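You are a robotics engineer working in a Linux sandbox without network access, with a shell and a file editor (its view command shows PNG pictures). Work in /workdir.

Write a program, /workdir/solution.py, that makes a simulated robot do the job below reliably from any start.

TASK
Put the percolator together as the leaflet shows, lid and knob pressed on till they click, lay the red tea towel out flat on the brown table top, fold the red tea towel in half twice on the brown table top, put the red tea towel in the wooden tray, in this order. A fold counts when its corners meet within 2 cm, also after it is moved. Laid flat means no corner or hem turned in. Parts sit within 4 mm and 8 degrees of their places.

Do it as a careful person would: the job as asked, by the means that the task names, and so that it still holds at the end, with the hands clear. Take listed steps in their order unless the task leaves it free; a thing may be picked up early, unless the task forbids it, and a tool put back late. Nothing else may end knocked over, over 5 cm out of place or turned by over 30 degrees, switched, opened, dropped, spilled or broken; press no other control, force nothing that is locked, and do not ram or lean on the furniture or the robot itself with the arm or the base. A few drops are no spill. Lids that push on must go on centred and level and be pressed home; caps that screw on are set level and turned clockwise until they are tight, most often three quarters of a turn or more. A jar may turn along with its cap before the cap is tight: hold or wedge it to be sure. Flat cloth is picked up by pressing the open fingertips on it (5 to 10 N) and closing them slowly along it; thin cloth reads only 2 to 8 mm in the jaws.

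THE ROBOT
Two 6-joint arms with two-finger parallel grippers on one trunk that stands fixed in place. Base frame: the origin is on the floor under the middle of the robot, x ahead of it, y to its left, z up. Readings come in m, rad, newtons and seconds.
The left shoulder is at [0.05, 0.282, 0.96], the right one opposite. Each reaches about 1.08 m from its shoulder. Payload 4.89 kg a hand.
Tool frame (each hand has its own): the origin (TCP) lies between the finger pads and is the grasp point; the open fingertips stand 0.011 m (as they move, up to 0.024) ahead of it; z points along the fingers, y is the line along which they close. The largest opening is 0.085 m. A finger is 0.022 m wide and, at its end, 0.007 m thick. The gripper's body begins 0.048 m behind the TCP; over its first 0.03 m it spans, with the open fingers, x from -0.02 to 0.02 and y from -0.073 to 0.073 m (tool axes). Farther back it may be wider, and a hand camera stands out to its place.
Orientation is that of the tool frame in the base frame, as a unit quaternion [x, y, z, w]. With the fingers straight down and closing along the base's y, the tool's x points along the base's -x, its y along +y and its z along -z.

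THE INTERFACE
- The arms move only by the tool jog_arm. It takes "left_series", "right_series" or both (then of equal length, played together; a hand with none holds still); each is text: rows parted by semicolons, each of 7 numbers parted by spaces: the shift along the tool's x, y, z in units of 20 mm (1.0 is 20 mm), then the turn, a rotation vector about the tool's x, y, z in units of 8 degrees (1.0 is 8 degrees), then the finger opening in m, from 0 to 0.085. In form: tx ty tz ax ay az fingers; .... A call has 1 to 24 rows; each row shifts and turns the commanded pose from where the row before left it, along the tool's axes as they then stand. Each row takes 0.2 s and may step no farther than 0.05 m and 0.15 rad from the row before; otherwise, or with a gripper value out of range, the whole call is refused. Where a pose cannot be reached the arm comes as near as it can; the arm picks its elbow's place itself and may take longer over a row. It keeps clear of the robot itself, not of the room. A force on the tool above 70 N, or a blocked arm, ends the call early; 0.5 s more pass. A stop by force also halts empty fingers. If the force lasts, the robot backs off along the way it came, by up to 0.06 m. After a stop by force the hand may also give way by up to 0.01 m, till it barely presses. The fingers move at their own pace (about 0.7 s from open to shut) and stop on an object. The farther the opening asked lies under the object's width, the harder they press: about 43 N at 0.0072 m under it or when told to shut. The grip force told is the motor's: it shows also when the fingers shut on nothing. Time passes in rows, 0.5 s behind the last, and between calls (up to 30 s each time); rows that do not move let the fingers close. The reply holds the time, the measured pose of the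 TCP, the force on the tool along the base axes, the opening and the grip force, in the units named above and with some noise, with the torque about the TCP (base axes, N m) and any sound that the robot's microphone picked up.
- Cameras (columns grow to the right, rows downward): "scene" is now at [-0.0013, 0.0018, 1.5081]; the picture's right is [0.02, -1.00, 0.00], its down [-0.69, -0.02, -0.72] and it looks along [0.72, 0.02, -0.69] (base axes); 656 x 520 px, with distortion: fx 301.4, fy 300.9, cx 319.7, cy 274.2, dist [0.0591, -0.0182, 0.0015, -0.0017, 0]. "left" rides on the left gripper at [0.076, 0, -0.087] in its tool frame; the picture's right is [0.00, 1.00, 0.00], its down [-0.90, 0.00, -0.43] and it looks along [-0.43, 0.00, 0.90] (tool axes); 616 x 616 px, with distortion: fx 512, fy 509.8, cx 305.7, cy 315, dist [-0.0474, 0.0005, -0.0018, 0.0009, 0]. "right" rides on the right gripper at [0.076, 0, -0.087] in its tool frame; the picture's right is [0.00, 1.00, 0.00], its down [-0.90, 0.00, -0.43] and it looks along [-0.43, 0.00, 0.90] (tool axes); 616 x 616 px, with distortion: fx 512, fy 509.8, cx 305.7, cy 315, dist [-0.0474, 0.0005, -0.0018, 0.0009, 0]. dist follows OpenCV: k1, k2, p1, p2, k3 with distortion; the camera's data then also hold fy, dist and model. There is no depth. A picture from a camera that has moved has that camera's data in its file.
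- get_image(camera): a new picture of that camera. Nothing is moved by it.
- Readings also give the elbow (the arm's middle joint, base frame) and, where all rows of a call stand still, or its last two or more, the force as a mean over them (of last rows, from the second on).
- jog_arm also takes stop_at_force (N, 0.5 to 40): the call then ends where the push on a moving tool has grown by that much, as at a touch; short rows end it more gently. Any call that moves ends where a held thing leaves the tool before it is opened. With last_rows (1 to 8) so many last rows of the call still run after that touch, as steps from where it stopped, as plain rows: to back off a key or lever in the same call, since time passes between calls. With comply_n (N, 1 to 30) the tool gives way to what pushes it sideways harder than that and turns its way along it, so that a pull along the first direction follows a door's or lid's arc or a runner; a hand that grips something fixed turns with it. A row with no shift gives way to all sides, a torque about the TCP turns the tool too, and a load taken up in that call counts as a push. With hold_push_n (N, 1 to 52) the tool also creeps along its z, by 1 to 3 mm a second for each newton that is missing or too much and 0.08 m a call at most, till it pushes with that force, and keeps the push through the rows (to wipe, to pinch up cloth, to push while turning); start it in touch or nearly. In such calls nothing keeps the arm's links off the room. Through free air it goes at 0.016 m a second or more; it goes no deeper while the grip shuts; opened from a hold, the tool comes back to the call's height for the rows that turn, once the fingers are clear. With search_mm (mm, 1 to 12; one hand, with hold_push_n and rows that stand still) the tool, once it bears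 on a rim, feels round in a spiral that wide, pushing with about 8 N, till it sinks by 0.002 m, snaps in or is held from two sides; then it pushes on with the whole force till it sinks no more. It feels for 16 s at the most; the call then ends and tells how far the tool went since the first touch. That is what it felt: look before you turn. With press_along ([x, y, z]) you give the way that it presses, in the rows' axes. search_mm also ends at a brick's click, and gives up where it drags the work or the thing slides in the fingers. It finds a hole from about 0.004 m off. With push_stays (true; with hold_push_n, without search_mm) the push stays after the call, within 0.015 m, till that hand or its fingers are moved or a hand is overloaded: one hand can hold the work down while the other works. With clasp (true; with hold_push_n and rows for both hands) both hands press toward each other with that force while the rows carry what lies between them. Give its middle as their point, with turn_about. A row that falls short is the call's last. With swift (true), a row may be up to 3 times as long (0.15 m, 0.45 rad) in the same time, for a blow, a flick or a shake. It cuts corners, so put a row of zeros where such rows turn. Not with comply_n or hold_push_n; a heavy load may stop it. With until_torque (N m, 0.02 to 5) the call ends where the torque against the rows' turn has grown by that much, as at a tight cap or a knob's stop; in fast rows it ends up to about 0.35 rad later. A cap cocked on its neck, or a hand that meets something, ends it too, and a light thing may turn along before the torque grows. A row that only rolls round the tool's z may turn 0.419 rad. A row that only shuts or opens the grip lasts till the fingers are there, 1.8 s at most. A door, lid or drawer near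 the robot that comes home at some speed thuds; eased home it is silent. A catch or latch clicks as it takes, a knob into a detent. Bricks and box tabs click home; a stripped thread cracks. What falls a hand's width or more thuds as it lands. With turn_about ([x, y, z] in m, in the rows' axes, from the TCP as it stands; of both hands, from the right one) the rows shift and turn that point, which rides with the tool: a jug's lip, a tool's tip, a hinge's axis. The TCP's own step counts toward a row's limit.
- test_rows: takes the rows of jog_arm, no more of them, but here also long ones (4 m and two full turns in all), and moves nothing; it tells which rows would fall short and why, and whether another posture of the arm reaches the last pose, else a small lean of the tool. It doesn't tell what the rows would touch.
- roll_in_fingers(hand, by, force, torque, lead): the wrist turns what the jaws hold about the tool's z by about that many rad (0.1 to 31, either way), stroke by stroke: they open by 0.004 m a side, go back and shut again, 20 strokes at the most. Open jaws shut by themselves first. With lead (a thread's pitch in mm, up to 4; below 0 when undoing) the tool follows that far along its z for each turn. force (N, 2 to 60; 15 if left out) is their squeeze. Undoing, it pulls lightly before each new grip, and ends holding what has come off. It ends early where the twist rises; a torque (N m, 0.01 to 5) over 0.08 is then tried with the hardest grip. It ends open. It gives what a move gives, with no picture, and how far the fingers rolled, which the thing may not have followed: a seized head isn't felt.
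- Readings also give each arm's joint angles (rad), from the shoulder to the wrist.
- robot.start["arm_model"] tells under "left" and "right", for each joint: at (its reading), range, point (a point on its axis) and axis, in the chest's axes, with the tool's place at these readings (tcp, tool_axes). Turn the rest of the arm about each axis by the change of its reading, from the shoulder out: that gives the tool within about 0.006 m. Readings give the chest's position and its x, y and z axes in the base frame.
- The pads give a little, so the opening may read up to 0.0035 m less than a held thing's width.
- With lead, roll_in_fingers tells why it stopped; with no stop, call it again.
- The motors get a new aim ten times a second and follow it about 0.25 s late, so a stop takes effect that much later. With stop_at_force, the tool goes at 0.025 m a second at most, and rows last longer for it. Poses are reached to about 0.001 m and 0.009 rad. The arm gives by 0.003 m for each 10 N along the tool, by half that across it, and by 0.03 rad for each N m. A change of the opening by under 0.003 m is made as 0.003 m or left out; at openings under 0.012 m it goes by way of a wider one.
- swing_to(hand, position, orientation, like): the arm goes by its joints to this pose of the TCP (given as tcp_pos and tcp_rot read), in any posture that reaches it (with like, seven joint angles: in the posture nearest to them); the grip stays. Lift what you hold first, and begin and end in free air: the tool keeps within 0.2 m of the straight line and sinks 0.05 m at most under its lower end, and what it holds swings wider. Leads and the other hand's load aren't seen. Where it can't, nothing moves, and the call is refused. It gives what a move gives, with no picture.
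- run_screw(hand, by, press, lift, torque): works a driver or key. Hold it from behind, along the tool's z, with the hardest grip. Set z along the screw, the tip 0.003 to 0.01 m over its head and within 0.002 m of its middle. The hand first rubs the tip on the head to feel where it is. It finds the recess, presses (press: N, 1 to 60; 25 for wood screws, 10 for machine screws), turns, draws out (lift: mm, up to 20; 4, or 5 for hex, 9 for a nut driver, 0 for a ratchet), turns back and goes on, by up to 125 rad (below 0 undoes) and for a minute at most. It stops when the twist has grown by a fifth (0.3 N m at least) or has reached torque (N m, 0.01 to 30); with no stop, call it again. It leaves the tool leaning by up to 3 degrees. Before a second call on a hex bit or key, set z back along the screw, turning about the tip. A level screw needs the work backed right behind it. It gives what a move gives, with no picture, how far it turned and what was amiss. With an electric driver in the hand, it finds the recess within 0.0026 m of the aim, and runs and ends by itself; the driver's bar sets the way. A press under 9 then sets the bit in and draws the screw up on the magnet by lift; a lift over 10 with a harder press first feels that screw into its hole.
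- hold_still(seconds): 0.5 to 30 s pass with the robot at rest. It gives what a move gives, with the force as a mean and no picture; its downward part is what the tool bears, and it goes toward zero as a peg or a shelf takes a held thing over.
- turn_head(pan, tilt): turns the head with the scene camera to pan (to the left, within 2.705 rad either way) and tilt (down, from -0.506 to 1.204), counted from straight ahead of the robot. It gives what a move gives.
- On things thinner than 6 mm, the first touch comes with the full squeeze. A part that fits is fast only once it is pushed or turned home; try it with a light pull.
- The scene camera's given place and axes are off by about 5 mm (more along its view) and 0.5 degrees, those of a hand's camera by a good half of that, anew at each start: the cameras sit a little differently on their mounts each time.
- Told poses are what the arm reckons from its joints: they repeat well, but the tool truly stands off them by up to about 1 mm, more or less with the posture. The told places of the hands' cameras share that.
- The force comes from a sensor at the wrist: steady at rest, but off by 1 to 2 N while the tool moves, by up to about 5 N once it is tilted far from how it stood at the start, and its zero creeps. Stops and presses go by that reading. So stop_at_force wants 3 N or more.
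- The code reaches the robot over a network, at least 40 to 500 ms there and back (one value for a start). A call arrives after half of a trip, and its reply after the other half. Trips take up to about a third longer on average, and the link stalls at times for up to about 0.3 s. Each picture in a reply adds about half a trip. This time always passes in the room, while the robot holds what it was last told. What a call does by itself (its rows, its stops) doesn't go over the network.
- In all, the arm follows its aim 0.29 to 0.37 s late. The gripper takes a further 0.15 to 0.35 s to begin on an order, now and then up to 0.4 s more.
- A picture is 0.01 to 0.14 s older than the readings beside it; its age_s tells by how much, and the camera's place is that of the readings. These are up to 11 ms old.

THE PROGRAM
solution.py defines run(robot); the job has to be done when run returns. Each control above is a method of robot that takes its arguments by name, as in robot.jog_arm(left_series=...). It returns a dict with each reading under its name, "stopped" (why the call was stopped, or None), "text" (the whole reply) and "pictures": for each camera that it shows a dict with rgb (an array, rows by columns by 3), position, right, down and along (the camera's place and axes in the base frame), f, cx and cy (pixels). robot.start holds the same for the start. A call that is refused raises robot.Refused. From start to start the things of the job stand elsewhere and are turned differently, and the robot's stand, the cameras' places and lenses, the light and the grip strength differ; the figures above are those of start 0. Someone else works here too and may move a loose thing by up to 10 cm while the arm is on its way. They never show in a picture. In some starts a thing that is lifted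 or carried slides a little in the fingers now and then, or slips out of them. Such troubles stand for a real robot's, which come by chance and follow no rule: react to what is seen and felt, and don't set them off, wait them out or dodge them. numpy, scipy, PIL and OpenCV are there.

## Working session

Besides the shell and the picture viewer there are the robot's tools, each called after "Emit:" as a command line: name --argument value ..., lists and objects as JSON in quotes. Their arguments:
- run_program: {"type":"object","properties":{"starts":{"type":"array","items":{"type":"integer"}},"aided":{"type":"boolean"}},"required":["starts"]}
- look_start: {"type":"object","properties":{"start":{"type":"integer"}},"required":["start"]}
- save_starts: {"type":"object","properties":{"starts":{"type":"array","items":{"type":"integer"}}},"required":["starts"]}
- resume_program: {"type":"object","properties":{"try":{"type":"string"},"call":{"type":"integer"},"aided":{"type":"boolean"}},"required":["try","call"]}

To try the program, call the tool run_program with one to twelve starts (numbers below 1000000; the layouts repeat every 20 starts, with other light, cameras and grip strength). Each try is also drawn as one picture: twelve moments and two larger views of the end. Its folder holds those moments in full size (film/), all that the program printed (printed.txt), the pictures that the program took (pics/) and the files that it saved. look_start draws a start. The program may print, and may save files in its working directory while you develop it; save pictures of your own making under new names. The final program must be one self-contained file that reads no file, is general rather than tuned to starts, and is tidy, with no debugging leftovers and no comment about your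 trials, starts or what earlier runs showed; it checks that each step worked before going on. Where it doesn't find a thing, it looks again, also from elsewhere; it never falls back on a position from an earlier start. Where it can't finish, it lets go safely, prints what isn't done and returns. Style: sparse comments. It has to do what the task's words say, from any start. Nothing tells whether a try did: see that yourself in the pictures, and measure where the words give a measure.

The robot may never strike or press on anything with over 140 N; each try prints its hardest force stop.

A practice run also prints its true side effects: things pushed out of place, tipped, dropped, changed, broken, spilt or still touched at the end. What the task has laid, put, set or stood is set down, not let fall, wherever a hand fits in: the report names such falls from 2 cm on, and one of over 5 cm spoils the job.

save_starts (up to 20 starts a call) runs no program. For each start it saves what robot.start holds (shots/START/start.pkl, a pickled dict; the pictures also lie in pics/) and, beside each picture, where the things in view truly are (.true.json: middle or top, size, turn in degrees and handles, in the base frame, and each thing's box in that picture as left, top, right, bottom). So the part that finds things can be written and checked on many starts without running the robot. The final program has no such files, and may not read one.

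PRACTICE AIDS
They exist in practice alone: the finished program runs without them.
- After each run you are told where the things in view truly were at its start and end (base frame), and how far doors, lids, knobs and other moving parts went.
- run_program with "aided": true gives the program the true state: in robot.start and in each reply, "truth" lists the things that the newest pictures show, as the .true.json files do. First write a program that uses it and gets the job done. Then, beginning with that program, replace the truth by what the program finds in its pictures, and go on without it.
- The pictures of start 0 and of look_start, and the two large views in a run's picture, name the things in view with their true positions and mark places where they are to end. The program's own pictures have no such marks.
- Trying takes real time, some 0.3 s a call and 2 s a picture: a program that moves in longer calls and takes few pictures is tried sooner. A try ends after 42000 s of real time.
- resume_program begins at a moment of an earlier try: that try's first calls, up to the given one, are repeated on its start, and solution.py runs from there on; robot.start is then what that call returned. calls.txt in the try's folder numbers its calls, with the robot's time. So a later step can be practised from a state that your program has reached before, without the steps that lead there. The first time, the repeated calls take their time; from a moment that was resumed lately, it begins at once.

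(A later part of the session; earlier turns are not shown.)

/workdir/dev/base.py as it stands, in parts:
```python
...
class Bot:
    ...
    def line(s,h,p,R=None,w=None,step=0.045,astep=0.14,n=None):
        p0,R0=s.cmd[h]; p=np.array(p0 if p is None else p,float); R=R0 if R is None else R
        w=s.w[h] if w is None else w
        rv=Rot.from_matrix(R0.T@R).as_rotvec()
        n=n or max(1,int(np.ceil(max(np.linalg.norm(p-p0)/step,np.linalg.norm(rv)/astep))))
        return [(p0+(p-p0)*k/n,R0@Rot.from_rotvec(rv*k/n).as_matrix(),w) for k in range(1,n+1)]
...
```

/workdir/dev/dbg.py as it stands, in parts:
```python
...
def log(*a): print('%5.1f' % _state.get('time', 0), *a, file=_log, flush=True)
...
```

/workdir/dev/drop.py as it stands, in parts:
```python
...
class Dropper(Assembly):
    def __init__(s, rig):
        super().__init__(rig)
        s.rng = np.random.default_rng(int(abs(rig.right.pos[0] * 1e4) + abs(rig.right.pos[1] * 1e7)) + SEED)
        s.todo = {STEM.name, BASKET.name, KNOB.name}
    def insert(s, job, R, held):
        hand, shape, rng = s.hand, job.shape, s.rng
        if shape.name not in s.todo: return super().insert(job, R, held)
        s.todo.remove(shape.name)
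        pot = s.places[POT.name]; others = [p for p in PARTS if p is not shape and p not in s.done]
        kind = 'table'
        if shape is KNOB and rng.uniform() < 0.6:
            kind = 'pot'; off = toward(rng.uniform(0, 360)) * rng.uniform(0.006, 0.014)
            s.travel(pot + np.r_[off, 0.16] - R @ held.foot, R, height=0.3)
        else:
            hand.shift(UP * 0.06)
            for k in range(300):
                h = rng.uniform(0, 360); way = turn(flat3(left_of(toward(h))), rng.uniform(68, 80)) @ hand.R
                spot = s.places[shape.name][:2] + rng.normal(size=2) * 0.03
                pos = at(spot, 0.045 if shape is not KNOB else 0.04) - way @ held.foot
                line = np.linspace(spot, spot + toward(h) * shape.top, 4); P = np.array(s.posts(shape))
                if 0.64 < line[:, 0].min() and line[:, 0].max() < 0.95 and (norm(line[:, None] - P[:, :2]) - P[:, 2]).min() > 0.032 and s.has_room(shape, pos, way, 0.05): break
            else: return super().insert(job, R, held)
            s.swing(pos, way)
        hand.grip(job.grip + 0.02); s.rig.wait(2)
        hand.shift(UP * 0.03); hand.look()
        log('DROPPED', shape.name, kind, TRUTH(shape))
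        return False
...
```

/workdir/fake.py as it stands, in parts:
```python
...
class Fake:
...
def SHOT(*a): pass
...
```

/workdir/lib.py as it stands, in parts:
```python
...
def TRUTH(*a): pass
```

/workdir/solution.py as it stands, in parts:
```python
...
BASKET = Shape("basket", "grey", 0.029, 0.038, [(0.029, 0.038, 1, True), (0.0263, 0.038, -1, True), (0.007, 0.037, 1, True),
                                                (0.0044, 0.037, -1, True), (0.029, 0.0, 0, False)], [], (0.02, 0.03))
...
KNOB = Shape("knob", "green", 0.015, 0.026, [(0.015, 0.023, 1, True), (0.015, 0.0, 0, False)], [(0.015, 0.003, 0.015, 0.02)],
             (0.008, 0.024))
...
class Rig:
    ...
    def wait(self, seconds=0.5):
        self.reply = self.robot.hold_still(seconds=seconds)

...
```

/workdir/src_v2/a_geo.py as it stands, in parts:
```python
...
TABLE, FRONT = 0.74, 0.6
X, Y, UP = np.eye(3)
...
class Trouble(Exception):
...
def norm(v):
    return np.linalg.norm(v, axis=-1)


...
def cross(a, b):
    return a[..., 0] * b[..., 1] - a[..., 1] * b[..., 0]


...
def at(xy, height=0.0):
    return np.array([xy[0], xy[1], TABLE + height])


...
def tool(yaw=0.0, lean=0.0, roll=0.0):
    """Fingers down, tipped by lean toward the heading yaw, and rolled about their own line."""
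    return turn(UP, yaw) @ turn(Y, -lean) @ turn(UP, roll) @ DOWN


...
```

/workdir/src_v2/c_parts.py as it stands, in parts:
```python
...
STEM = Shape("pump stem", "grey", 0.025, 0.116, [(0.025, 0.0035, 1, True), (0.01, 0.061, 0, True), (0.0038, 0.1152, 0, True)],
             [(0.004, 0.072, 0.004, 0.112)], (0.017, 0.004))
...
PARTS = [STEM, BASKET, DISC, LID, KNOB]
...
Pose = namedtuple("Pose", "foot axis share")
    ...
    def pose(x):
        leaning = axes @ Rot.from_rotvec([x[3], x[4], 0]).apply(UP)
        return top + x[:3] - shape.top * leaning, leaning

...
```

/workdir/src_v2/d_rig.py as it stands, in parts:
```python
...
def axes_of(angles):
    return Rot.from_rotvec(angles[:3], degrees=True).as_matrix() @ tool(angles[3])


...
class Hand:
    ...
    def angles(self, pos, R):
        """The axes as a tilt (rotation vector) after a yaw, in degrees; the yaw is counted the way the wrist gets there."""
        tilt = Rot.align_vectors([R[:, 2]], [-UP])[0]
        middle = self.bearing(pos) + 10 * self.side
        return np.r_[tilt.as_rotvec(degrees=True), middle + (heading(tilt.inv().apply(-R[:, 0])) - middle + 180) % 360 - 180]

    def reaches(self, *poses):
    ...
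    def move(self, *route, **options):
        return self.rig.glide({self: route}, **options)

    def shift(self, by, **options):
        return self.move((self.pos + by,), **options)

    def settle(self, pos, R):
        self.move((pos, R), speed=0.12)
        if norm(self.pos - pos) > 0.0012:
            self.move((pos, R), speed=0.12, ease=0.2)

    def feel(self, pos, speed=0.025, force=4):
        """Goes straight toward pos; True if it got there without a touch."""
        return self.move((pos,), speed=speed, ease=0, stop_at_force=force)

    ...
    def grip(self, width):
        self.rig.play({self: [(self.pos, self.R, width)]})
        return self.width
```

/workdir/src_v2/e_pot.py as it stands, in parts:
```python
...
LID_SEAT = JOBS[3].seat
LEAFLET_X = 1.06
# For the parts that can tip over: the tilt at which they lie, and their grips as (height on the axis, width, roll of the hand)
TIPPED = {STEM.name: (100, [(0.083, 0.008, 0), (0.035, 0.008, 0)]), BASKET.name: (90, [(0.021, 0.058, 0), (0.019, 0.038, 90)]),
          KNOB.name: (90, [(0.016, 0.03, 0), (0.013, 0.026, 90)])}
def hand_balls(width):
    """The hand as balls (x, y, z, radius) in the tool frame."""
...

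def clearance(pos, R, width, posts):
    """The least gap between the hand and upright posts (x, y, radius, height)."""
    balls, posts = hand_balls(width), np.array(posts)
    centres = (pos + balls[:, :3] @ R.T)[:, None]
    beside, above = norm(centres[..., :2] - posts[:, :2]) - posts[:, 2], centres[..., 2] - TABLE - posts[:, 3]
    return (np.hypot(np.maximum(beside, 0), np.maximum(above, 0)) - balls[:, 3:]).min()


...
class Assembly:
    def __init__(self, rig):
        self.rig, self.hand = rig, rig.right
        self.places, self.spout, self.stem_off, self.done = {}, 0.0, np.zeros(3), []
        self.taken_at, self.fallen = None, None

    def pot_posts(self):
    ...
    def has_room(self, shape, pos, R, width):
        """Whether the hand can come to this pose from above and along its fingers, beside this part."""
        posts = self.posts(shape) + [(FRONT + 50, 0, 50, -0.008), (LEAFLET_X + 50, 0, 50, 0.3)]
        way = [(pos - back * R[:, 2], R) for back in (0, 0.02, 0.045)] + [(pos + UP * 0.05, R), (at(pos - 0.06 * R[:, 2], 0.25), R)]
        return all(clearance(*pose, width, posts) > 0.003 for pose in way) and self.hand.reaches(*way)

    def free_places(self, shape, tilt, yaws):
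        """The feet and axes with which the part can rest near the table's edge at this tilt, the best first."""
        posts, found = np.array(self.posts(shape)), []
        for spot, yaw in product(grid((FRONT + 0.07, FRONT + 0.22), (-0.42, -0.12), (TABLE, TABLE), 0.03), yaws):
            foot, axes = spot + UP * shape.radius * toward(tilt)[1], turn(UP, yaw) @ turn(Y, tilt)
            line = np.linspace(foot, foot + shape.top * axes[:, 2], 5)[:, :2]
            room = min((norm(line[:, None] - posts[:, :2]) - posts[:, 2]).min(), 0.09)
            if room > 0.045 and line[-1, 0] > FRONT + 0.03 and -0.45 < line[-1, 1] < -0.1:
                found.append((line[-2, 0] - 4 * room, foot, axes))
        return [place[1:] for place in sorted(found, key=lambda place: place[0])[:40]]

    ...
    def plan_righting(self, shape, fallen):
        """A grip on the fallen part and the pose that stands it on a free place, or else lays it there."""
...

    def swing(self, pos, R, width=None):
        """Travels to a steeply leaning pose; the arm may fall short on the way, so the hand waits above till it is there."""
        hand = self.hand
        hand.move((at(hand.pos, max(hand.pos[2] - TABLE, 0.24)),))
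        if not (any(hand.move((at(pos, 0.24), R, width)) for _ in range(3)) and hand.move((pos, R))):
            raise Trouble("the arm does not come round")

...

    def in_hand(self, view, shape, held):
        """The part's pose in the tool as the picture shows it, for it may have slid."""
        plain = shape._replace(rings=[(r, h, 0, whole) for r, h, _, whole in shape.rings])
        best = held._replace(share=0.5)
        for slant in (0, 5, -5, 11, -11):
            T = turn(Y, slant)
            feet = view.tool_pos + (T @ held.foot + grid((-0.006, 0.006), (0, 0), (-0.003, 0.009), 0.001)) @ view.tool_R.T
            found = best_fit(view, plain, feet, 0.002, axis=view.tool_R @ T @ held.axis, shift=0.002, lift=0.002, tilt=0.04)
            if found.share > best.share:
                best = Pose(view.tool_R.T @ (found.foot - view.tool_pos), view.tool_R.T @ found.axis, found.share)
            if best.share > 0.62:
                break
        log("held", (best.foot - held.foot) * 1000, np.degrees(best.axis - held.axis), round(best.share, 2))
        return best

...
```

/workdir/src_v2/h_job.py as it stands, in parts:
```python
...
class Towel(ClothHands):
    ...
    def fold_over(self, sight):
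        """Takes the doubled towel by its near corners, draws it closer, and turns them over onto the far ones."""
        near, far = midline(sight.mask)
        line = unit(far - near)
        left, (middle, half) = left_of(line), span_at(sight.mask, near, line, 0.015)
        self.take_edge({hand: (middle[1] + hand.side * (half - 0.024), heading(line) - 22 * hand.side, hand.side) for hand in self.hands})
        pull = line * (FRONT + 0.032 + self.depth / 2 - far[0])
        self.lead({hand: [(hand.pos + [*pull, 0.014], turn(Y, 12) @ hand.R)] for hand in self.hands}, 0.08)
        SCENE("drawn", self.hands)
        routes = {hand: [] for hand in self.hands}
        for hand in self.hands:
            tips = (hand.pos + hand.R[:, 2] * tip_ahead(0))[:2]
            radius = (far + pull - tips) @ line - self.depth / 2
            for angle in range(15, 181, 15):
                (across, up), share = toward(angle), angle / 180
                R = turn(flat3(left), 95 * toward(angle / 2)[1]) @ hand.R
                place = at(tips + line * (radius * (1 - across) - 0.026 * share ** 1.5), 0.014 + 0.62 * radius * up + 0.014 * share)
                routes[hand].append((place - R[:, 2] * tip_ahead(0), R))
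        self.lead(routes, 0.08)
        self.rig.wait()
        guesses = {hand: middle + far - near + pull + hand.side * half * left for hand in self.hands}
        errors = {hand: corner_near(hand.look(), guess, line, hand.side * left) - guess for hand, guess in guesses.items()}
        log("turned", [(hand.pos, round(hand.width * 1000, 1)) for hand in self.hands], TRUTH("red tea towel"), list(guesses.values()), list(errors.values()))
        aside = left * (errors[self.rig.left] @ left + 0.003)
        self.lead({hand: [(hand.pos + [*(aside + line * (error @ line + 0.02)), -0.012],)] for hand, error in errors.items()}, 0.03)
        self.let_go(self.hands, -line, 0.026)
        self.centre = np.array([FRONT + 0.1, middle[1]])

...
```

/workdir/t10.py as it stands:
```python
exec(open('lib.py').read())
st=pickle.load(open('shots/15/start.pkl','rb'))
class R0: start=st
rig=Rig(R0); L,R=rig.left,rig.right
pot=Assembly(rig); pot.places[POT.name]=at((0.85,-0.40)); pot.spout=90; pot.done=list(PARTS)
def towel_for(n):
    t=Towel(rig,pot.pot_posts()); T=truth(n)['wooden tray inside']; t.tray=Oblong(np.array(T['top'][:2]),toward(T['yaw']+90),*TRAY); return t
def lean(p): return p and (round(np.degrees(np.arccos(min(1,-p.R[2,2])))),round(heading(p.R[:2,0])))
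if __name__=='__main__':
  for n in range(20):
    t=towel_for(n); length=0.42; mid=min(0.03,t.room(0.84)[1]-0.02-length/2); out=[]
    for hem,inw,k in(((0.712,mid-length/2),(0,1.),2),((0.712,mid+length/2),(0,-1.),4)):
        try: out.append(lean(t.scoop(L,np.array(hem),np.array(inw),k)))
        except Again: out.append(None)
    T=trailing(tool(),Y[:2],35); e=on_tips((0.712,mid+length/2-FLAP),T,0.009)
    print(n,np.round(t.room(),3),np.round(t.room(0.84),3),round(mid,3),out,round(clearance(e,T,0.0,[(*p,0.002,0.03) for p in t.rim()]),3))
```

```bash
cd /workdir && cat t41.py; sed -n '/^class Chain/,/^$/p' src/a_geo.py; grep -n "def solve" -A32 src/a_geo.py; grep -n "^STEM\|^BASKET\|^KNOB\|^DISC\|^LID\|^Shape\|^POT" -A1 src/c_parts.py | cut -c1-200
```

```text
# kinematic check of righting over places and headings: t41.py PART TILT N...
exec(open('fake.py').read().split("if __name__=='__main__':\n  for n")[0])
import json
names={'percolator pot':'pot','pump stem':'pump stem','grounds basket':'basket','spreader disc':'spreader disc','percolator lid':'lid','lid knob':'knob'}
ok=bad=0; rng=np.random.default_rng(1); its=[]
job={'stem':JOBS[0],'basket':JOBS[1],'knob':JOBS[4]}[sys.argv[1]]; shape=job.shape; tilt=np.radians(float(sys.argv[2]))
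for n in map(int,sys.argv[3:]):
    d=json.load(open('shots/%d/pics/000_scene.true.json'%n)); d=d if isinstance(d,list) else d['things']
    for k in range(3):
        f=Fake(); f.taut=1; rig.robot=f; rig.reply=f.r; L.asked=R.asked=OPEN
        A=Assembly(rig); A.done=PARTS[:PARTS.index(shape)]
        for t in d:
            if t['name'] in names: A.places[names[t['name']]]=at(t['centre'])
            if t['name']=='percolator pot': A.spout=t['yaw']
        f.posts=A.posts(shape)+[(FRONT+50,0,50,0)]
        while 1:
            h=rng.uniform(0,360); axis=np.r_[toward(h)*np.sin(tilt),np.cos(tilt)]; u=rng.uniform()
            foot=at(u*A.places[shape.name][:2]+(1-u)*A.places['pot'][:2]+rng.normal(size=2)*0.04,shape.radius*np.sin(tilt) if tilt<3 else shape.top)
            pts=((0,0.02),(0.06,0.01),(0.116,0.004)) if shape is STEM else ((shape.top/2,shape.radius),)
            if all(norm((foot+s*axis)[:2]-p[:2])>p[2]+r for p in A.posts(shape) for s,r in pts) and 0.62<(foot+shape.top*axis)[0]<0.98 and 0.62<foot[0]<0.98: break
        A.fallen=Pose(foot,axis,1); t0=time.time(); got=[]
        globals()['log']=lambda *a: got.append(a)
        g0=R.grip
        try:
            for it in range(4):
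                w=A.plan_righting(shape,A.fallen)[0]
                type(R).width=property(lambda s:w)
                A.turn_up(shape); g=[g for g in got if g[0]=='right'][-1]
                A.fallen=Pose(g[5],g[6],1); R.move((at(R.pos,0.22),)); A.travel(at(g[5],0.31),tool(0,3))
                if g[6][2]>0.9: break
            ok+=it<3; its.append(it)
            if it>1 or f.bad: print(n,foot[:2].round(2),round(h),it,[(g[2].round(),g[3].round(2),g[4].round()) for g in got if g[0]=='right'][:1],f.low[0],len(f.bad),f.bad[:1],'%.1fs'%(time.time()-t0))
        except Trouble as e: bad+=1; print(n,foot[:2].round(2),round(h),'FAIL',it,'pot',norm(foot[:2]-A.places['pot'][:2]).round(3),'%.1fs'%(time.time()-t0))
print(sys.argv[1:3],ok,bad,np.bincount(its))
class Chain:
    """An arm's kinematics."""

93:    def solve(self, pos, R, q):
94-        """Joint angles near q for the pose, or None where it is out of reach, close to a singular posture or the wrist meets the table."""
95-        for _ in range(25):
96-            p0, R0, points, axes = self.forward(q)
97-            miss = np.r_[pos - p0, 0.3 * Rot.from_matrix(R @ R0.T).as_rotvec()]
98-            J = np.vstack([np.cross(axes, p0 - points).T, 0.3 * axes.T])
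99-            if norm(miss) < 5e-4:
100-                room = norm(np.maximum([(FRONT - x, z - TABLE) for x, _, z in points[3:5]], 0)).min()
101-                return q if abs(q[2]) > 0.3 and abs(np.sin(q[4])) > 0.3 and room > 0.095 else None
102-            step = np.linalg.solve(J.T @ J + 1e-4 * np.eye(len(q)), J.T @ miss)
103-            q = np.clip(q + step * min(1, 0.4 / np.abs(step).max()), self.range[:, 0] + 0.06, self.range[:, 1] - 0.06)
104-        return None
7:Shape = namedtuple("Shape", "name colour radius top rings walls paint steepest", defaults=[0.6])
8:POT = Shape("pot", "blue", 0.05, 0.125, [(0.043, 0.125, 0, True), (0.0398, 0.125, -1, True), (0.05, 0.0, 0, False)],
9-            [(0.0497, 0.005, 0.0433, 0.12)], (0.036, 0.118))
10:STEM = Shape("pump stem", "grey", 0.025, 0.116, [(0.025, 0.0035, 1, True), (0.01, 0.061, 0, True), (0.0038, 0.1152, 0, True)],
11-             [(0.004, 0.072, 0.004, 0.112)], (0.017, 0.004))
12:BASKET = Shape("basket", "grey", 0.029, 0.038, [(0.029, 0.038, 1, True), (0.0263, 0.038, -1, True), (0.007, 0.037, 1, True),
13-                                                (0.0044, 0.037, -1, True), (0.029, 0.0, 0, False)], [], (0.02, 0.03))
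14:DISC = Shape("spreader disc", "grey", 0.03, 0.014, [(0.0297, 0.0033, 1, True), (0.008, 0.014, 0, True), (0.0044, 0.014, -1, True)],
15-             [], (0.026, 0.003))
16:LID = Shape("lid", "blue", 0.045, 0.029, [(0.0445, 0.0094, 0, True), (0.009, 0.029, 0, True)], [], (0.033, 0.013))
17:KNOB = Shape("knob", "green", 0.015, 0.026, [(0.015, 0.023, 1, True), (0.015, 0.0, 0, False)], [(0.015, 0.003, 0.015, 0.02)],
18-             (0.008, 0.024))
--
22:STEM_TOP = STEM._replace(rings=STEM.rings[1:], walls=FALLEN_STEM.walls[2:], paint=(0, np.linspace(0.075, 0.112, 6)))
23-PARTS = [STEM, BASKET, DISC, LID, KNOB]
```

```bash
cd /workdir && python3 - <<'E'
import re
p='src/e_pot.py'; s=open(p).read()
s=s.replace('''def clearance(pos, R, width, posts):
    """The least gap between the hand and upright posts (x, y, radius, height)."""
    balls, posts = hand_balls(width), np.array(posts)
''','''def clearance(pos, R, width, posts, load=()):
    """The least gap between the hand, with the balls of its load, and upright posts (x, y, radius, height)."""
    balls, posts = np.vstack([hand_balls(width), *load]), np.array(posts)
''')
s=s.replace('''LEAFLET_X = 1.06
''','''LEAFLET_X = 1.06
TABLE_AND_LEAFLET = [(FRONT + 50, 0, 50, -0.008), (LEAFLET_X + 50, 0, 50, 0.3)]
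''')
s=s.replace('''        posts = self.posts(shape) + [(FRONT + 50, 0, 50, -0.008), (LEAFLET_X + 50, 0, 50, 0.3)]
''','''        posts = self.posts(shape) + TABLE_AND_LEAFLET
''')
old=s[s.index('    def swing(self'):s.index('    def in_hand(self')]
new='''    def carrying_height(self, shape, fallen, pos, R):
        """The least height at which the hand can bring the part that it has just taken over that pose."""
        hand, posts = self.hand, self.posts(shape) + TABLE_AND_LEAFLET
        load = [(*((fallen.foot + h * fallen.axis - hand.pos) @ hand.R), shape.radius) for h in np.linspace(0, shape.top, 4)]
        first, last = (np.r_[p[:2], hand.angles(p, axes)] for p, axes in ((hand.pos, hand.R), (pos, R)))
        for height in np.arange(max(hand.pos[2], pos[2]) - TABLE + 0.02, 0.24, 0.025):
            way = [(at(x, height), axes_of(x[2:])) for x in np.linspace(first, last, 14)]
            if all(clearance(*pose, hand.width, posts, load) > 0.012 for pose in way) and hand.reaches(*way):
                return height
        return 0.24

    def swing(self, pos, R, width, height=0.24):
        """Travels to a steeply leaning pose, waiting above it while the arm falls short; False if the fingers lose their load."""
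        hand, least = self.hand, self.hand.width - 0.005 if width == 0 else -1
        hand.move((at(hand.pos, max(hand.pos[2] - TABLE, height)),))
        for stop, tries in (((at(pos, height), R, width), 3), ((pos, R), 1)):
            if not any(hand.width < least or hand.move(stop) for _ in range(tries)) and hand.width > least:
                raise Trouble("the arm does not come round")
        return hand.width > least

    def turn_up(self, shape):
        """Takes a part that has tipped over a step toward standing."""
        hand, fallen, self.fallen = self.hand, self.fallen, None
        width, (grasp, R), (down, final), foot = self.plan_righting(shape, fallen)
        log("right", grasp, hand.angles(grasp, R), down, hand.angles(down, final), foot, final @ R.T @ fallen.axis)
        self.rig.left.move((at((0.55, 0.5), 0.38),))
        self.swing(grasp - 0.045 * R[:, 2], R, width + 0.02)
        hand.settle(grasp - 0.03 * R[:, 2], R)
        hand.feel(grasp)
        log("down", (hand.pos - grasp) * 1000, hand.force)
        if abs(hand.grip(0) - width) < 0.005:
            SHOT("across", [hand])
            self.taken_at, over = (grasp, R), down + UP * 0.014
            log("height", self.carrying_height(shape, fallen, over, final))
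            if self.swing(over, final, 0, self.carrying_height(shape, fallen, over, final)):
                self.places[shape.name] = at(foot)
                SHOT("upright", [hand])
                hand.feel(down - UP * 0.008, 0.008)
                log("stood", (hand.pos - down) * 1000, hand.force, TRUTH(shape))
        hand.grip(width + 0.02)
        hand.shift(-0.045 * hand.R[:, 2], speed=0.08)

'''
s=s.replace(old,new)
s=s.replace('''        self.fallen = None
        for _ in range(8):''','''        self.fallen = None
        for _ in range(12):''')
open(p,'w').write(s)
t=open('t41.py').read()
t=t.replace("ok+=it<3; its.append(it)","ok+=it<3; its.append(it); H+=[round(g[1],3) for g in got if g[0]=='height']; XS.append(round(g[5][0],2)); LE.append(int(norm(g[4][:3])))")
t=t.replace("its=[]","its=[]; H=[]; XS=[]; LE=[]")+"print('H',np.array(H));print('X',np.array(XS));print('lean',LE)\n"
open('t41.py','w').write(t)
E
grep -n "^def at" -A3 src/a_geo.py; ls shots | head -30; nproc; time python3 t41.py stem 100 0 1 2 3 4 5 6 7 8 9
```

```text
48:def at(xy, height=0.0):
49-    return np.array([xy[0], xy[1], TABLE + height])
50-
51-
0
1
10
11
12
13
14
15
16
17
18
19
2
3
4
5
6
7
8
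9
2
2 [ 0.73 -0.31] 242 FAIL 0 pot 0.191 0.1s
6 [ 0.86 -0.03] 285 FAIL 0 pot 0.176 0.4s
6 [ 0.74 -0.07] 27 FAIL 0 pot 0.13 0.4s
8 [ 0.79 -0.19] 64 0 [(array([-30., -12.,   0.,  64.]), array([ 0.65, -0.27,  0.83]), array([ -0., -78.,   0.,   0.]))] -0.0 1 [('right', [0.605, -0.272, 0.827], 78)] 0.2s
['stem', '100'] 27 3 [24  3]
H [0.148 0.123 0.119 0.123 0.123 0.086 0.123 0.148 0.173 0.148 0.123 0.123 0.123 0.148 0.173 0.123 0.123 0.169 0.123 0.194 0.123 0.123 0.186 0.123 0.12  0.12  0.169 0.123
 0.123 0.123]
X [0.67 0.67 0.67 0.67 0.67 0.67 0.67 0.67 0.67 0.67 0.67 0.67 0.67 0.67 0.67 0.67 0.67 0.67 0.67 0.67 0.67 0.67 0.67 0.67 0.67 0.67 0.67]
lean [65, 65, 77, 65, 65, 65, 65, 65, 65, 65, 65, 65, 65, 65, 65, 65, 65, 77, 65, 65, 65, 77, 77, 77, 65, 65, 65]
real	0m6.663s
user	0m6.633s
sys	0m0.180s
```

```bash
cd /workdir && cat > t66.py <<'E'
# which standing places are reachable at each lean
exec(open('fake.py').read().split("if __name__=='__main__':\n  for n")[0])
f=Fake(); rig.robot=f; rig.reply=f.r
A=Assembly(rig); A.places={'pot':at((0.9,0.3))}; A.done=list(PARTS)
for h in (0.083,0.021):
  for lean in (45,55,60,66,78):
    for yaw in (0,30,-30,60,90):
        row=''
        for y in (-0.39,-0.3,-0.21,-0.12):
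            for x in np.arange(0.67,0.9,0.03):
                T=tool(yaw,lean); row+='#' if A.has_room(STEM,at((x,y),h),T,0.028) else '.'
            row+=' '
        print(h,lean,yaw,row)
E
python3 t66.py
```

```text
0.083 45 0 ######## ######## ######## ######## 
0.083 45 30 ######## ######## ######## ######## 
0.083 45 -30 ######## ######## ######## ######## 
0.083 45 60 ######## ######## ######## ######## 
0.083 45 90 ######## ######## ######## ######## 
0.083 55 0 ######## ######## ######## ######## 
0.083 55 30 ######## ######## ######## ######## 
0.083 55 -30 ######## ######## ######## ######## 
0.083 55 60 ######## ######## ######## ######## 
0.083 55 90 ######## ######## ######## ######## 
0.083 60 0 ######## ######## ######## ######## 
0.083 60 30 ######## ######## ######## ######## 
0.083 60 -30 ######## ######## ######## ######## 
0.083 60 60 ######## ######## ######## ######## 
0.083 60 90 ######## ######## ######## ######## 
0.083 66 0 ######.. ######.. #####... #####... 
0.083 66 30 ######## ######## ######.. #####... 
0.083 66 -30 #####... #####... ######## ######## 
0.083 66 60 ######## ######## ######## ######## 
0.083 66 90 ######## ######## ######## ######## 
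0.083 78 0 .###.... ####.... ###..... ##...... 
0.083 78 30 ###..... ###..... ###..... ##...... 
0.083 78 -30 ###..... ##...... #....... #....... 
0.083 78 60 ........ ........ ........ #....... 
0.083 78 90 #######. ######## ####.... ........ 
0.021 45 0 ######## ######## ######## ######## 
0.021 45 30 ######## ######## ######## ######## 
0.021 45 -30 ######## ######## ######## ######## 
0.021 45 60 ######## ######## ######## ######## 
0.021 45 90 ######## ######## ######## ######## 
0.021 55 0 ##...... ##...... ##...... ##...... 
0.021 55 30 #....... #....... #....... #....... 
0.021 55 -30 #....... #....... #....... #....... 
0.021 55 60 ........ ........ ........ ........ 
0.021 55 90 ........ ........ ........ ........ 
0.021 60 0 #....... #....... #....... #....... 
0.021 60 30 #....... #....... #....... #....... 
0.021 60 -30 #....... #....... #....... #....... 
0.021 60 60 ........ ........ ........ ........ 
0.021 60 90 ........ ........ ........ ........ 
0.021 66 0 #....... #....... #....... #....... 
0.021 66 30 #....... #....... #....... #....... 
0.021 66 -30 #....... #....... #....... #....... 
0.021 66 60 ........ ........ ........ ........ 
0.021 66 90 ........ ........ ........ ........ 
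0.021 78 0 ........ ........ #....... #....... 
0.021 78 30 ........ ........ ........ ........ 
0.021 78 -30 ........ ........ ........ ........ 
0.021 78 60 ........ ........ ........ ........ 
0.021 78 90 ........ ........ ........ ........ 
```

```bash
cd /workdir && python3 - <<'E'
p='src/e_pot.py'; s=open(p).read()
s=s.replace('''        """The feet and axes with which the part can rest near the table's edge at this tilt, the best first."""
        posts, found = np.array(self.posts(shape)), []
''','''        """The feet and axes with which the part can rest at this tilt, the best first; a low hand needs the table's edge."""
        posts, found, best_x = np.array(self.posts(shape)), [], FRONT + (0.05 + shape.top) * (tilt == 0)
''')
s=s.replace("found.append((line[-2, 0] - 4 * room, foot, axes))","found.append((abs(line[-2, 0] - best_x) - 4 * room, foot, axes))")
open(p,'w').write(s)
t=open('t41.py').read()
t=t.replace("except Trouble as e: bad+=1;","except Trouble as e: bad+=1; FAILS.append((dict(A.places),A.spout,list(A.done),Pose(foot,axis,1)));")
t=t.replace("its=[];","its=[]; FAILS=[];")
t+='''
im=np.full((420*((len(FAILS)+3)//4),420*4,3),255,np.uint8)
for i,(pl,sp,done,fa) in enumerate(FAILS):
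    A.places,A.spout,A.done=pl,sp,done; c=fa.foot+fa.axis*shape.top/2; sub=np.full((420,420,3),255,np.uint8)
    px=lambda p:(int(210-(p[1]-c[1])*1000),int(210-(p[0]-c[0])*1000))
    for p in A.posts(shape): cv2.circle(sub,px(p),int(p[2]*1000),(200,100,0) if p[3]>0.1 else (150,150,150),-1)
    cv2.line(sub,px(fa.foot),px(fa.foot+fa.axis*shape.top),(0,0,255),6); n=np.cross(fa.axis,UP)*shape.radius; cv2.line(sub,px(fa.foot-n),px(fa.foot+n),(0,0,255),4)
    cv2.line(sub,px((FRONT,1)),px((FRONT,-1)),(0,0,0),1); cv2.rectangle(sub,(0,0),(419,419),(0,0,0),1); cv2.putText(sub,str(c[:2].round(2)),(5,20),0,0.6,(0,0,0),1)
    im[i//4*420:i//4*420+420,i%4*420:i%4*420+420]=sub
if FAILS: cv2.imwrite('v/a.png',im)
'''
open('t41.py','w').write(t)
E
time python3 t41.py stem 100 $(seq 0 19) $(seq 0 19) | cut -c1-260
```

```text
2 [ 0.73 -0.31] 242 FAIL 0 pot 0.191 0.1s
6 [ 0.86 -0.03] 285 FAIL 0 pot 0.176 0.4s
6 [ 0.74 -0.07] 27 FAIL 0 pot 0.13 0.4s
13 [ 0.94 -0.02] 95 1 [(array([  3., -23.,   0.,  99.]), array([ 0.7 , -0.42,  0.77]), array([  -0.,   -0.,    0., -135.]))] -0.002 5 [('right', [0.924, 0.059, 0.938], 24)] 0.5s
14 [ 0.92 -0.27] 152 FAIL 0 pot 0.084 0.1s
14 [ 0.85 -0.02] 325 FAIL 0 pot 0.176 0.2s
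16 [ 0.66 -0.17] 312 FAIL 0 pot 0.165 0.1s
16 [ 0.73 -0.22] 296 FAIL 0 pot 0.136 0.1s
19 [ 0.88 -0.22] 129 FAIL 0 pot 0.099 0.1s
2 [ 0.8  -0.21] 153 FAIL 0 pot 0.079 0.1s
6 [ 0.83 -0.02] 319 FAIL 0 pot 0.172 0.3s
6 [ 0.73 -0.06] 110 FAIL 0 pot 0.148 0.2s
8 [ 0.75 -0.22] 17 FAIL 0 pot 0.12 0.1s
10 [ 0.86 -0.14] 6 FAIL 0 pot 0.074 0.1s
10 [ 0.86 -0.14] 354 FAIL 0 pot 0.074 0.1s
13 [ 0.91 -0.04] 54 1 [(array([   0.,  -27.,    0., -118.]), array([ 0.68, -0.42,  0.77]), array([ 0., 15.,  0., -0.]))] -0.002 3 [('right', [0.946, 0.024, 0.969], 27)] 0.4s
['stem', '100'] 106 14 [73 33]
H [0.123 0.123 0.119 0.123 0.123 0.086 0.123 0.123 0.173 0.148 0.123 0.123 0.123 0.148 0.173 0.123 0.123 0.169 0.123 0.24  0.148 0.123 0.186 0.123 0.17  0.12  0.119 0.123
 0.123 0.123 0.212 0.123 0.173 0.21  0.123 0.169 0.148 0.111 0.148 0.123 0.17  0.148 0.145 0.24  0.123 0.219 0.219 0.173 0.211 0.198 0.213 0.173 0.214 0.198 0.148 0.123
 0.173 0.189 0.123 0.123 0.173 0.213 0.123 0.123 0.123 0.123 0.123 0.123 0.123 0.123 0.123 0.148 0.123 0.086 0.123 0.094 0.123 0.123 0.123 0.123 0.123 0.123 0.123 0.123
 0.198 0.194 0.123 0.094 0.123 0.123 0.123 0.198 0.168 0.123 0.119 0.123 0.189 0.123 0.198 0.173 0.123 0.211 0.148 0.148 0.173 0.148 0.214 0.123 0.198 0.24  0.123 0.173
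 0.173 0.21  0.148 0.212 0.198 0.211 0.198 0.212 0.198 0.173 0.161 0.123 0.194 0.123 0.144 0.123 0.123 0.123 0.194 0.123 0.064 0.123 0.062 0.123 0.173 0.148 0.173]
X [0.76 0.76 0.73 0.76 0.76 0.76 0.76 0.76 0.76 0.76 0.76 0.76 0.76 0.76 0.76 0.76 0.76 0.76 0.76 0.76 0.76 0.7  0.7  0.7  0.73 0.73 0.73 0.76 0.76 0.76 0.79 0.79 0.79
 0.73 0.73 0.73 0.76 0.76 0.76 0.76 0.82 0.82 0.82 0.67 0.82 0.82 0.82 0.76 0.76 0.76 0.76 0.76 0.76 0.76 0.76 0.76 0.76 0.76 0.76 0.76 0.76 0.76 0.76 0.76 0.76 0.76
 0.76 0.76 0.76 0.76 0.76 0.76 0.76 0.7  0.7  0.73 0.73 0.73 0.76 0.79 0.79 0.79 0.73 0.73 0.73 0.76 0.76 0.76 0.76 0.76 0.76 0.82 0.82 0.82 0.67 0.67 0.67 0.82 0.82
 0.82 0.76 0.76 0.76 0.76 0.76 0.76]
lean [65, 65, 77, 65, 65, 65, 65, 65, 65, 65, 65, 65, 65, 65, 65, 65, 65, 77, 65, 65, 65, 77, 77, 77, 65, 65, 65, 65, 65, 65, 65, 65, 65, 77, 65, 77, 65, 77, 77, 65, 65, 65, 65, 65, 65, 65, 65, 65, 65, 65, 65, 65, 65, 65, 65, 65, 65, 65, 65, 65, 65, 65, 65, 65
real	0m25.913s
user	0m25.962s
sys	0m0.165s
```

View /workdir/v/a.png

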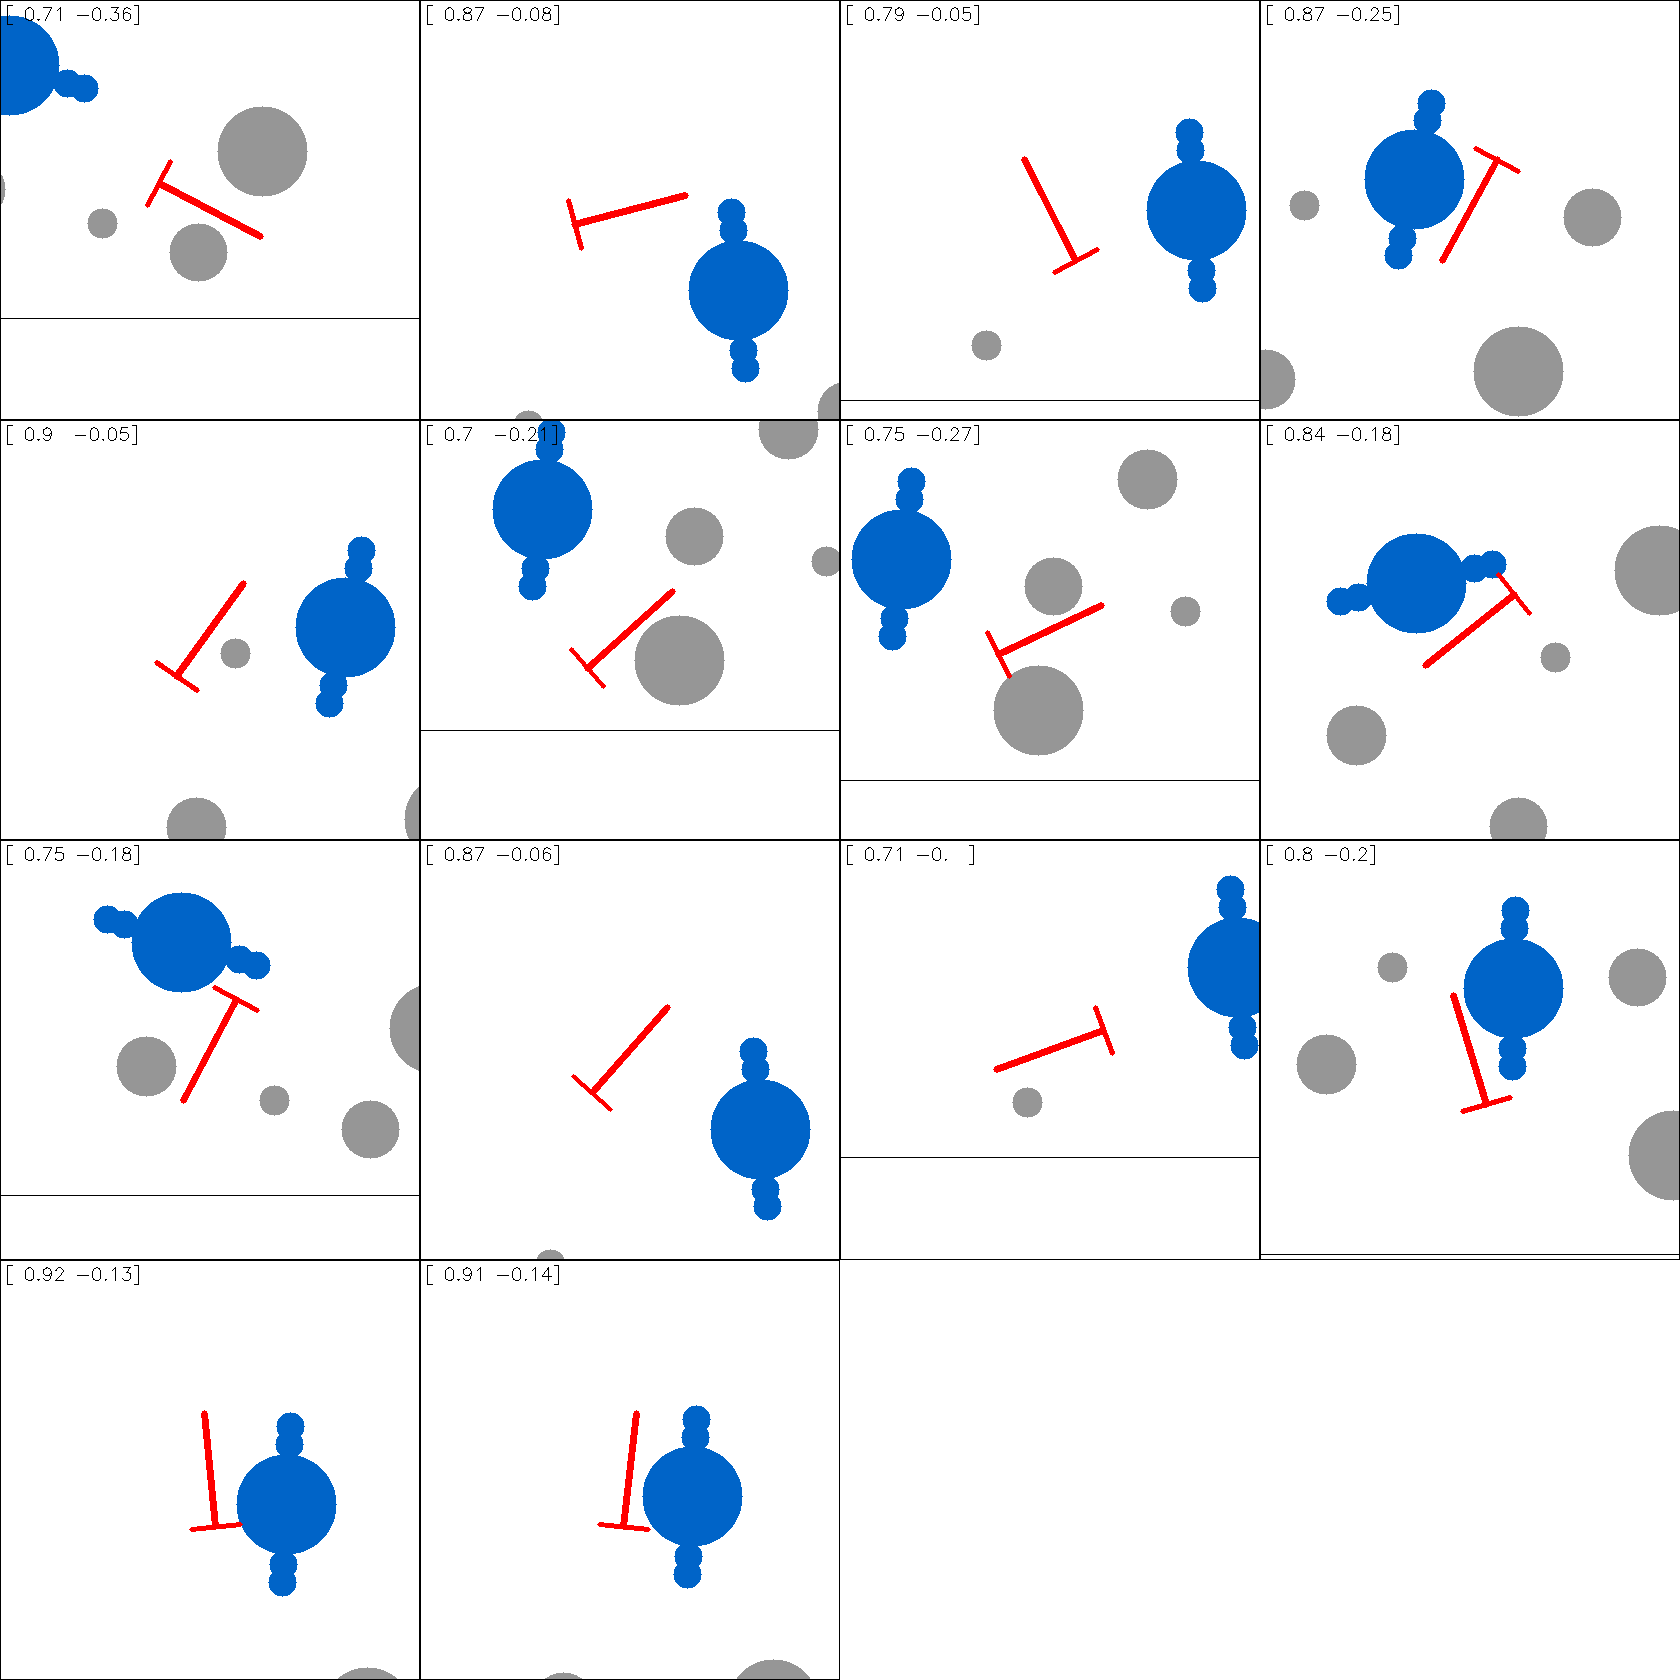

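```bash
cd /workdir && sed -i 's/if room > 0.045 and line\[-1, 0\] > FRONT + 0.03 and -0.45 < line\[-1, 1\] < -0.1:/if room > 0.03 and line[-1, 0] > FRONT + 0.03 and -0.45 < line[-1, 1] < -0.1:/' src/e_pot.py && (python3 t41.py stem 100 $(seq 0 19) $(seq 0 19) | cut -c1-200 | grep -v "^H\|^ \|^X\|^lean") ; (python3 t41.py basket 90 $(seq 0 19) | cut -c1-200| grep -v "^ \|^lean") ; (python3 t41.py knob 90 $(seq 0 19) | cut -c1-200| grep -v "^ \|^lean")
```

```text
2 [ 0.73 -0.31] 242 FAIL 0 pot 0.191 0.1s
13 [ 0.94 -0.02] 95 1 [(array([  3., -23.,   0.,  99.]), array([ 0.7 , -0.42,  0.77]), array([  -0.,   -0.,    0., -135.]))] -0.002 5 [('right', [0.924, 0.059, 0.938], 24)] 0.5s
14 [ 0.92 -0.27] 152 FAIL 0 pot 0.084 0.1s
16 [ 0.66 -0.17] 312 FAIL 0 pot 0.165 0.1s
16 [ 0.73 -0.22] 296 FAIL 0 pot 0.136 0.1s
19 [ 0.88 -0.22] 129 FAIL 0 pot 0.099 0.1s
8 [ 0.75 -0.22] 17 FAIL 0 pot 0.12 0.1s
10 [ 0.86 -0.14] 6 FAIL 0 pot 0.074 0.1s
10 [ 0.86 -0.14] 354 FAIL 0 pot 0.074 0.1s
13 [ 0.91 -0.04] 54 1 [(array([   0.,  -27.,    0., -118.]), array([ 0.68, -0.42,  0.77]), array([ 0., 15.,  0., -0.]))] -0.002 3 [('right', [0.946, 0.024, 0.969], 27)] 0.4s
['stem', '100'] 112 8 [73 39]
['basket', '90'] 60 0 [39 21]
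H [0.085 0.124 0.06  0.174 0.06  0.085 0.178 0.06  0.085 0.085 0.185 0.085 0.085 0.06  0.178 0.06  0.06  0.06  0.178 0.06  0.06  0.06  0.085 0.21  0.21  0.21  0.199 0.06
X [0.7  0.7  0.7  0.7  0.7  0.7  0.67 0.67 0.67 0.7  0.7  0.7  0.7  0.7  0.7  0.67 0.67 0.67 0.67 0.67 0.67 0.7  0.7  0.7  0.7  0.7  0.7  0.7  0.7  0.67 0.7  0.7  0.7
0 [ 0.86 -0.26] 14 FAIL 0 pot 0.085 0.1s
4 [ 0.85 -0.14] 235 FAIL 0 pot 0.085 0.1s
8 [ 0.91 -0.3 ] 10 FAIL 0 pot 0.072 0.1s
9 [ 0.81 -0.12] 217 FAIL 0 pot 0.067 0.1s
11 [ 0.86 -0.25] 78 FAIL 0 pot 0.088 0.1s
17 [ 0.94 -0.18] 221 FAIL 0 pot 0.066 0.1s
['knob', '90'] 54 6 [47  7]
H [0.056 0.168 0.056 0.056 0.156 0.078 0.106 0.056 0.056 0.056 0.184 0.193 0.056 0.056 0.056 0.131 0.056 0.056 0.181 0.056 0.181 0.056 0.056 0.106 0.206 0.189 0.056 0.168
X [0.67 0.67 0.67 0.67 0.67 0.67 0.67 0.67 0.67 0.67 0.67 0.67 0.67 0.67 0.67 0.67 0.67 0.67 0.67 0.67 0.67 0.67 0.67 0.67 0.67 0.67 0.67 0.67 0.67 0.67 0.67 0.67 0.67
```

```bash
cd /workdir && sed -i 's/(error @ line + 0.02))/(error @ line + 0.022))/' src/h_job.py && grep -n "0.022))" src/h_job.py && cat dev/dbg.py dev/r2.py | cut -c1-200
```

```text
344:        self.lead({hand: [(hand.pos + [*(aside + line * (error @ line + 0.022)), -0.012],)] for hand, error in errors.items()}, 0.03)


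np.set_printoptions(precision=4, suppress=True, linewidth=200)
_log = open('log.txt', 'w')
_state = {}
def log(*a): print('%5.1f' % _state.get('time', 0), *a, file=_log, flush=True)
_N={'pot':'percolator pot','pump stem':'pump stem','basket':'grounds basket','spreader disc':'spreader disc','lid':'percolator lid','knob':'lid knob'}
def TRUTH(s):
    t=_state.get('truth',{}).get(_N.get(getattr(s,'name',None),s))
    return t and {k:t[k] for k in(('own_corners','lies_open','top_z') if 'own_corners' in t else ('centre','tilt','foot_top_z')) if k in t}
CAP=9e9
class Cap(Exception): pass
class Spy:
    def __init__(s, robot): s._r=robot; s.start=robot.start; s.Refused=robot.Refused; s.n=0
    def __getattr__(s, k):
        f=getattr(s._r,k)
        def g(**kw):
            if _state.get('time',0)>CAP: raise Cap()
            r=f(**kw); s.n+=1
            if 'time' in r: _state['time']=r['time']
            for t in r.get('truth') or []: _state.setdefault('truth',{})[t['name']]=t
            if k=='get_image': log('  pic',s.n,kw['camera'])
            else:
                ex=[l[:160] for l in r['text'].split('\n') if l and not l.startswith(('stops so far','left_','right_','time','chest','head','left joints','right joints'))]
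                if ex: log('  !!',s.n,ex)
            return r
        return g
def SHOT(what, hands):
    for h in hands: h.look()
    log(what, [(h.pos, round(h.width * 1000, 1), h.force.round(0)) for h in hands], TRUTH("red tea towel"), MEET())
def SCENE(what, hands):
    hands=list(hands); hands[0].rig.scene()
    log(what, [(h.pos, round(h.width * 1000, 1)) for h in hands], TRUTH("red tea towel"), MEET())
def MEET():
    t=TRUTH("red tea towel")
    if not t: return ''
    k=np.array(t['own_corners']); d=norm(k[:,None]-k)[np.triu_indices(4,1)]
    return 'MEET %s'%np.sort(d*1000).round().astype(int) if d.min()<0.04 else ''
def SPANS(sight):
    near, far = midline(sight.mask); line = unit(far - near); side = left_of(line); mid = (near + far) / 2
    w = [2 * span_at(sight.mask, p, line, a)[1] for p, a in ((near, 0.025), (mid, 0), (far, -0.025))]
    d = [2 * span_at(sight.mask, mid, side, a)[1] for a in (w[1] / 2 - 0.028, 0, 0.028 - w[1] / 2)]
    return 'W', np.round(np.array(w) * 1000), 'D', np.round(np.array(d) * 1000)
if 'Again' in globals(): Again.__init__=lambda s,*a:(log('AGAIN',*a),Exception.__init__(s,*a))[1]
_run=run
def run(robot):
    try: _run(Spy(robot))
    except Cap: print('CAP')
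```

```bash
cd /workdir && python3 - <<'E'
s=open('dev/drop.py').read()
s=s.replace("s.todo = {STEM.name, BASKET.name, KNOB.name}","s.todo = {STEM.name, BASKET.name}; s.lose = s.rng.uniform() < 0.5")
s=s.replace("s.swing(pos, way)","super().swing(pos, way, 0)")
s=s.replace("def run(robot):","""    def swing(s, pos, R, width, height=0.24):
        hand = s.hand
        if width == 0 and s.lose:
            s.lose = False; mv = hand.move; n = [0]
            def move(*a, **k):
                ok = mv(*a, **k); n[0] += 1
                if n[0] == 2:
                    del hand.move; w = hand.width; hand.grip(w + 0.02); s.rig.wait(1); hand.shift(UP * 0.04); hand.grip(0); log('EMULATED LOSS'); return False
                return ok
            hand.move = move
        r = super().swing(pos, R, width, height); log('swing', width, round(height, 3), r)
        return r
def run(robot):""")
open('dev/drop2.py','w').write(s)
E
cat src/[a-y]_*.py dev/dbg.py dev/drop2.py > solution.py; echo "SEED=3; UPTO=2; CAP=420" >> solution.py; python3 -m pyflakes solution.py
```

```text
python3.13: No module named pyflakes
```

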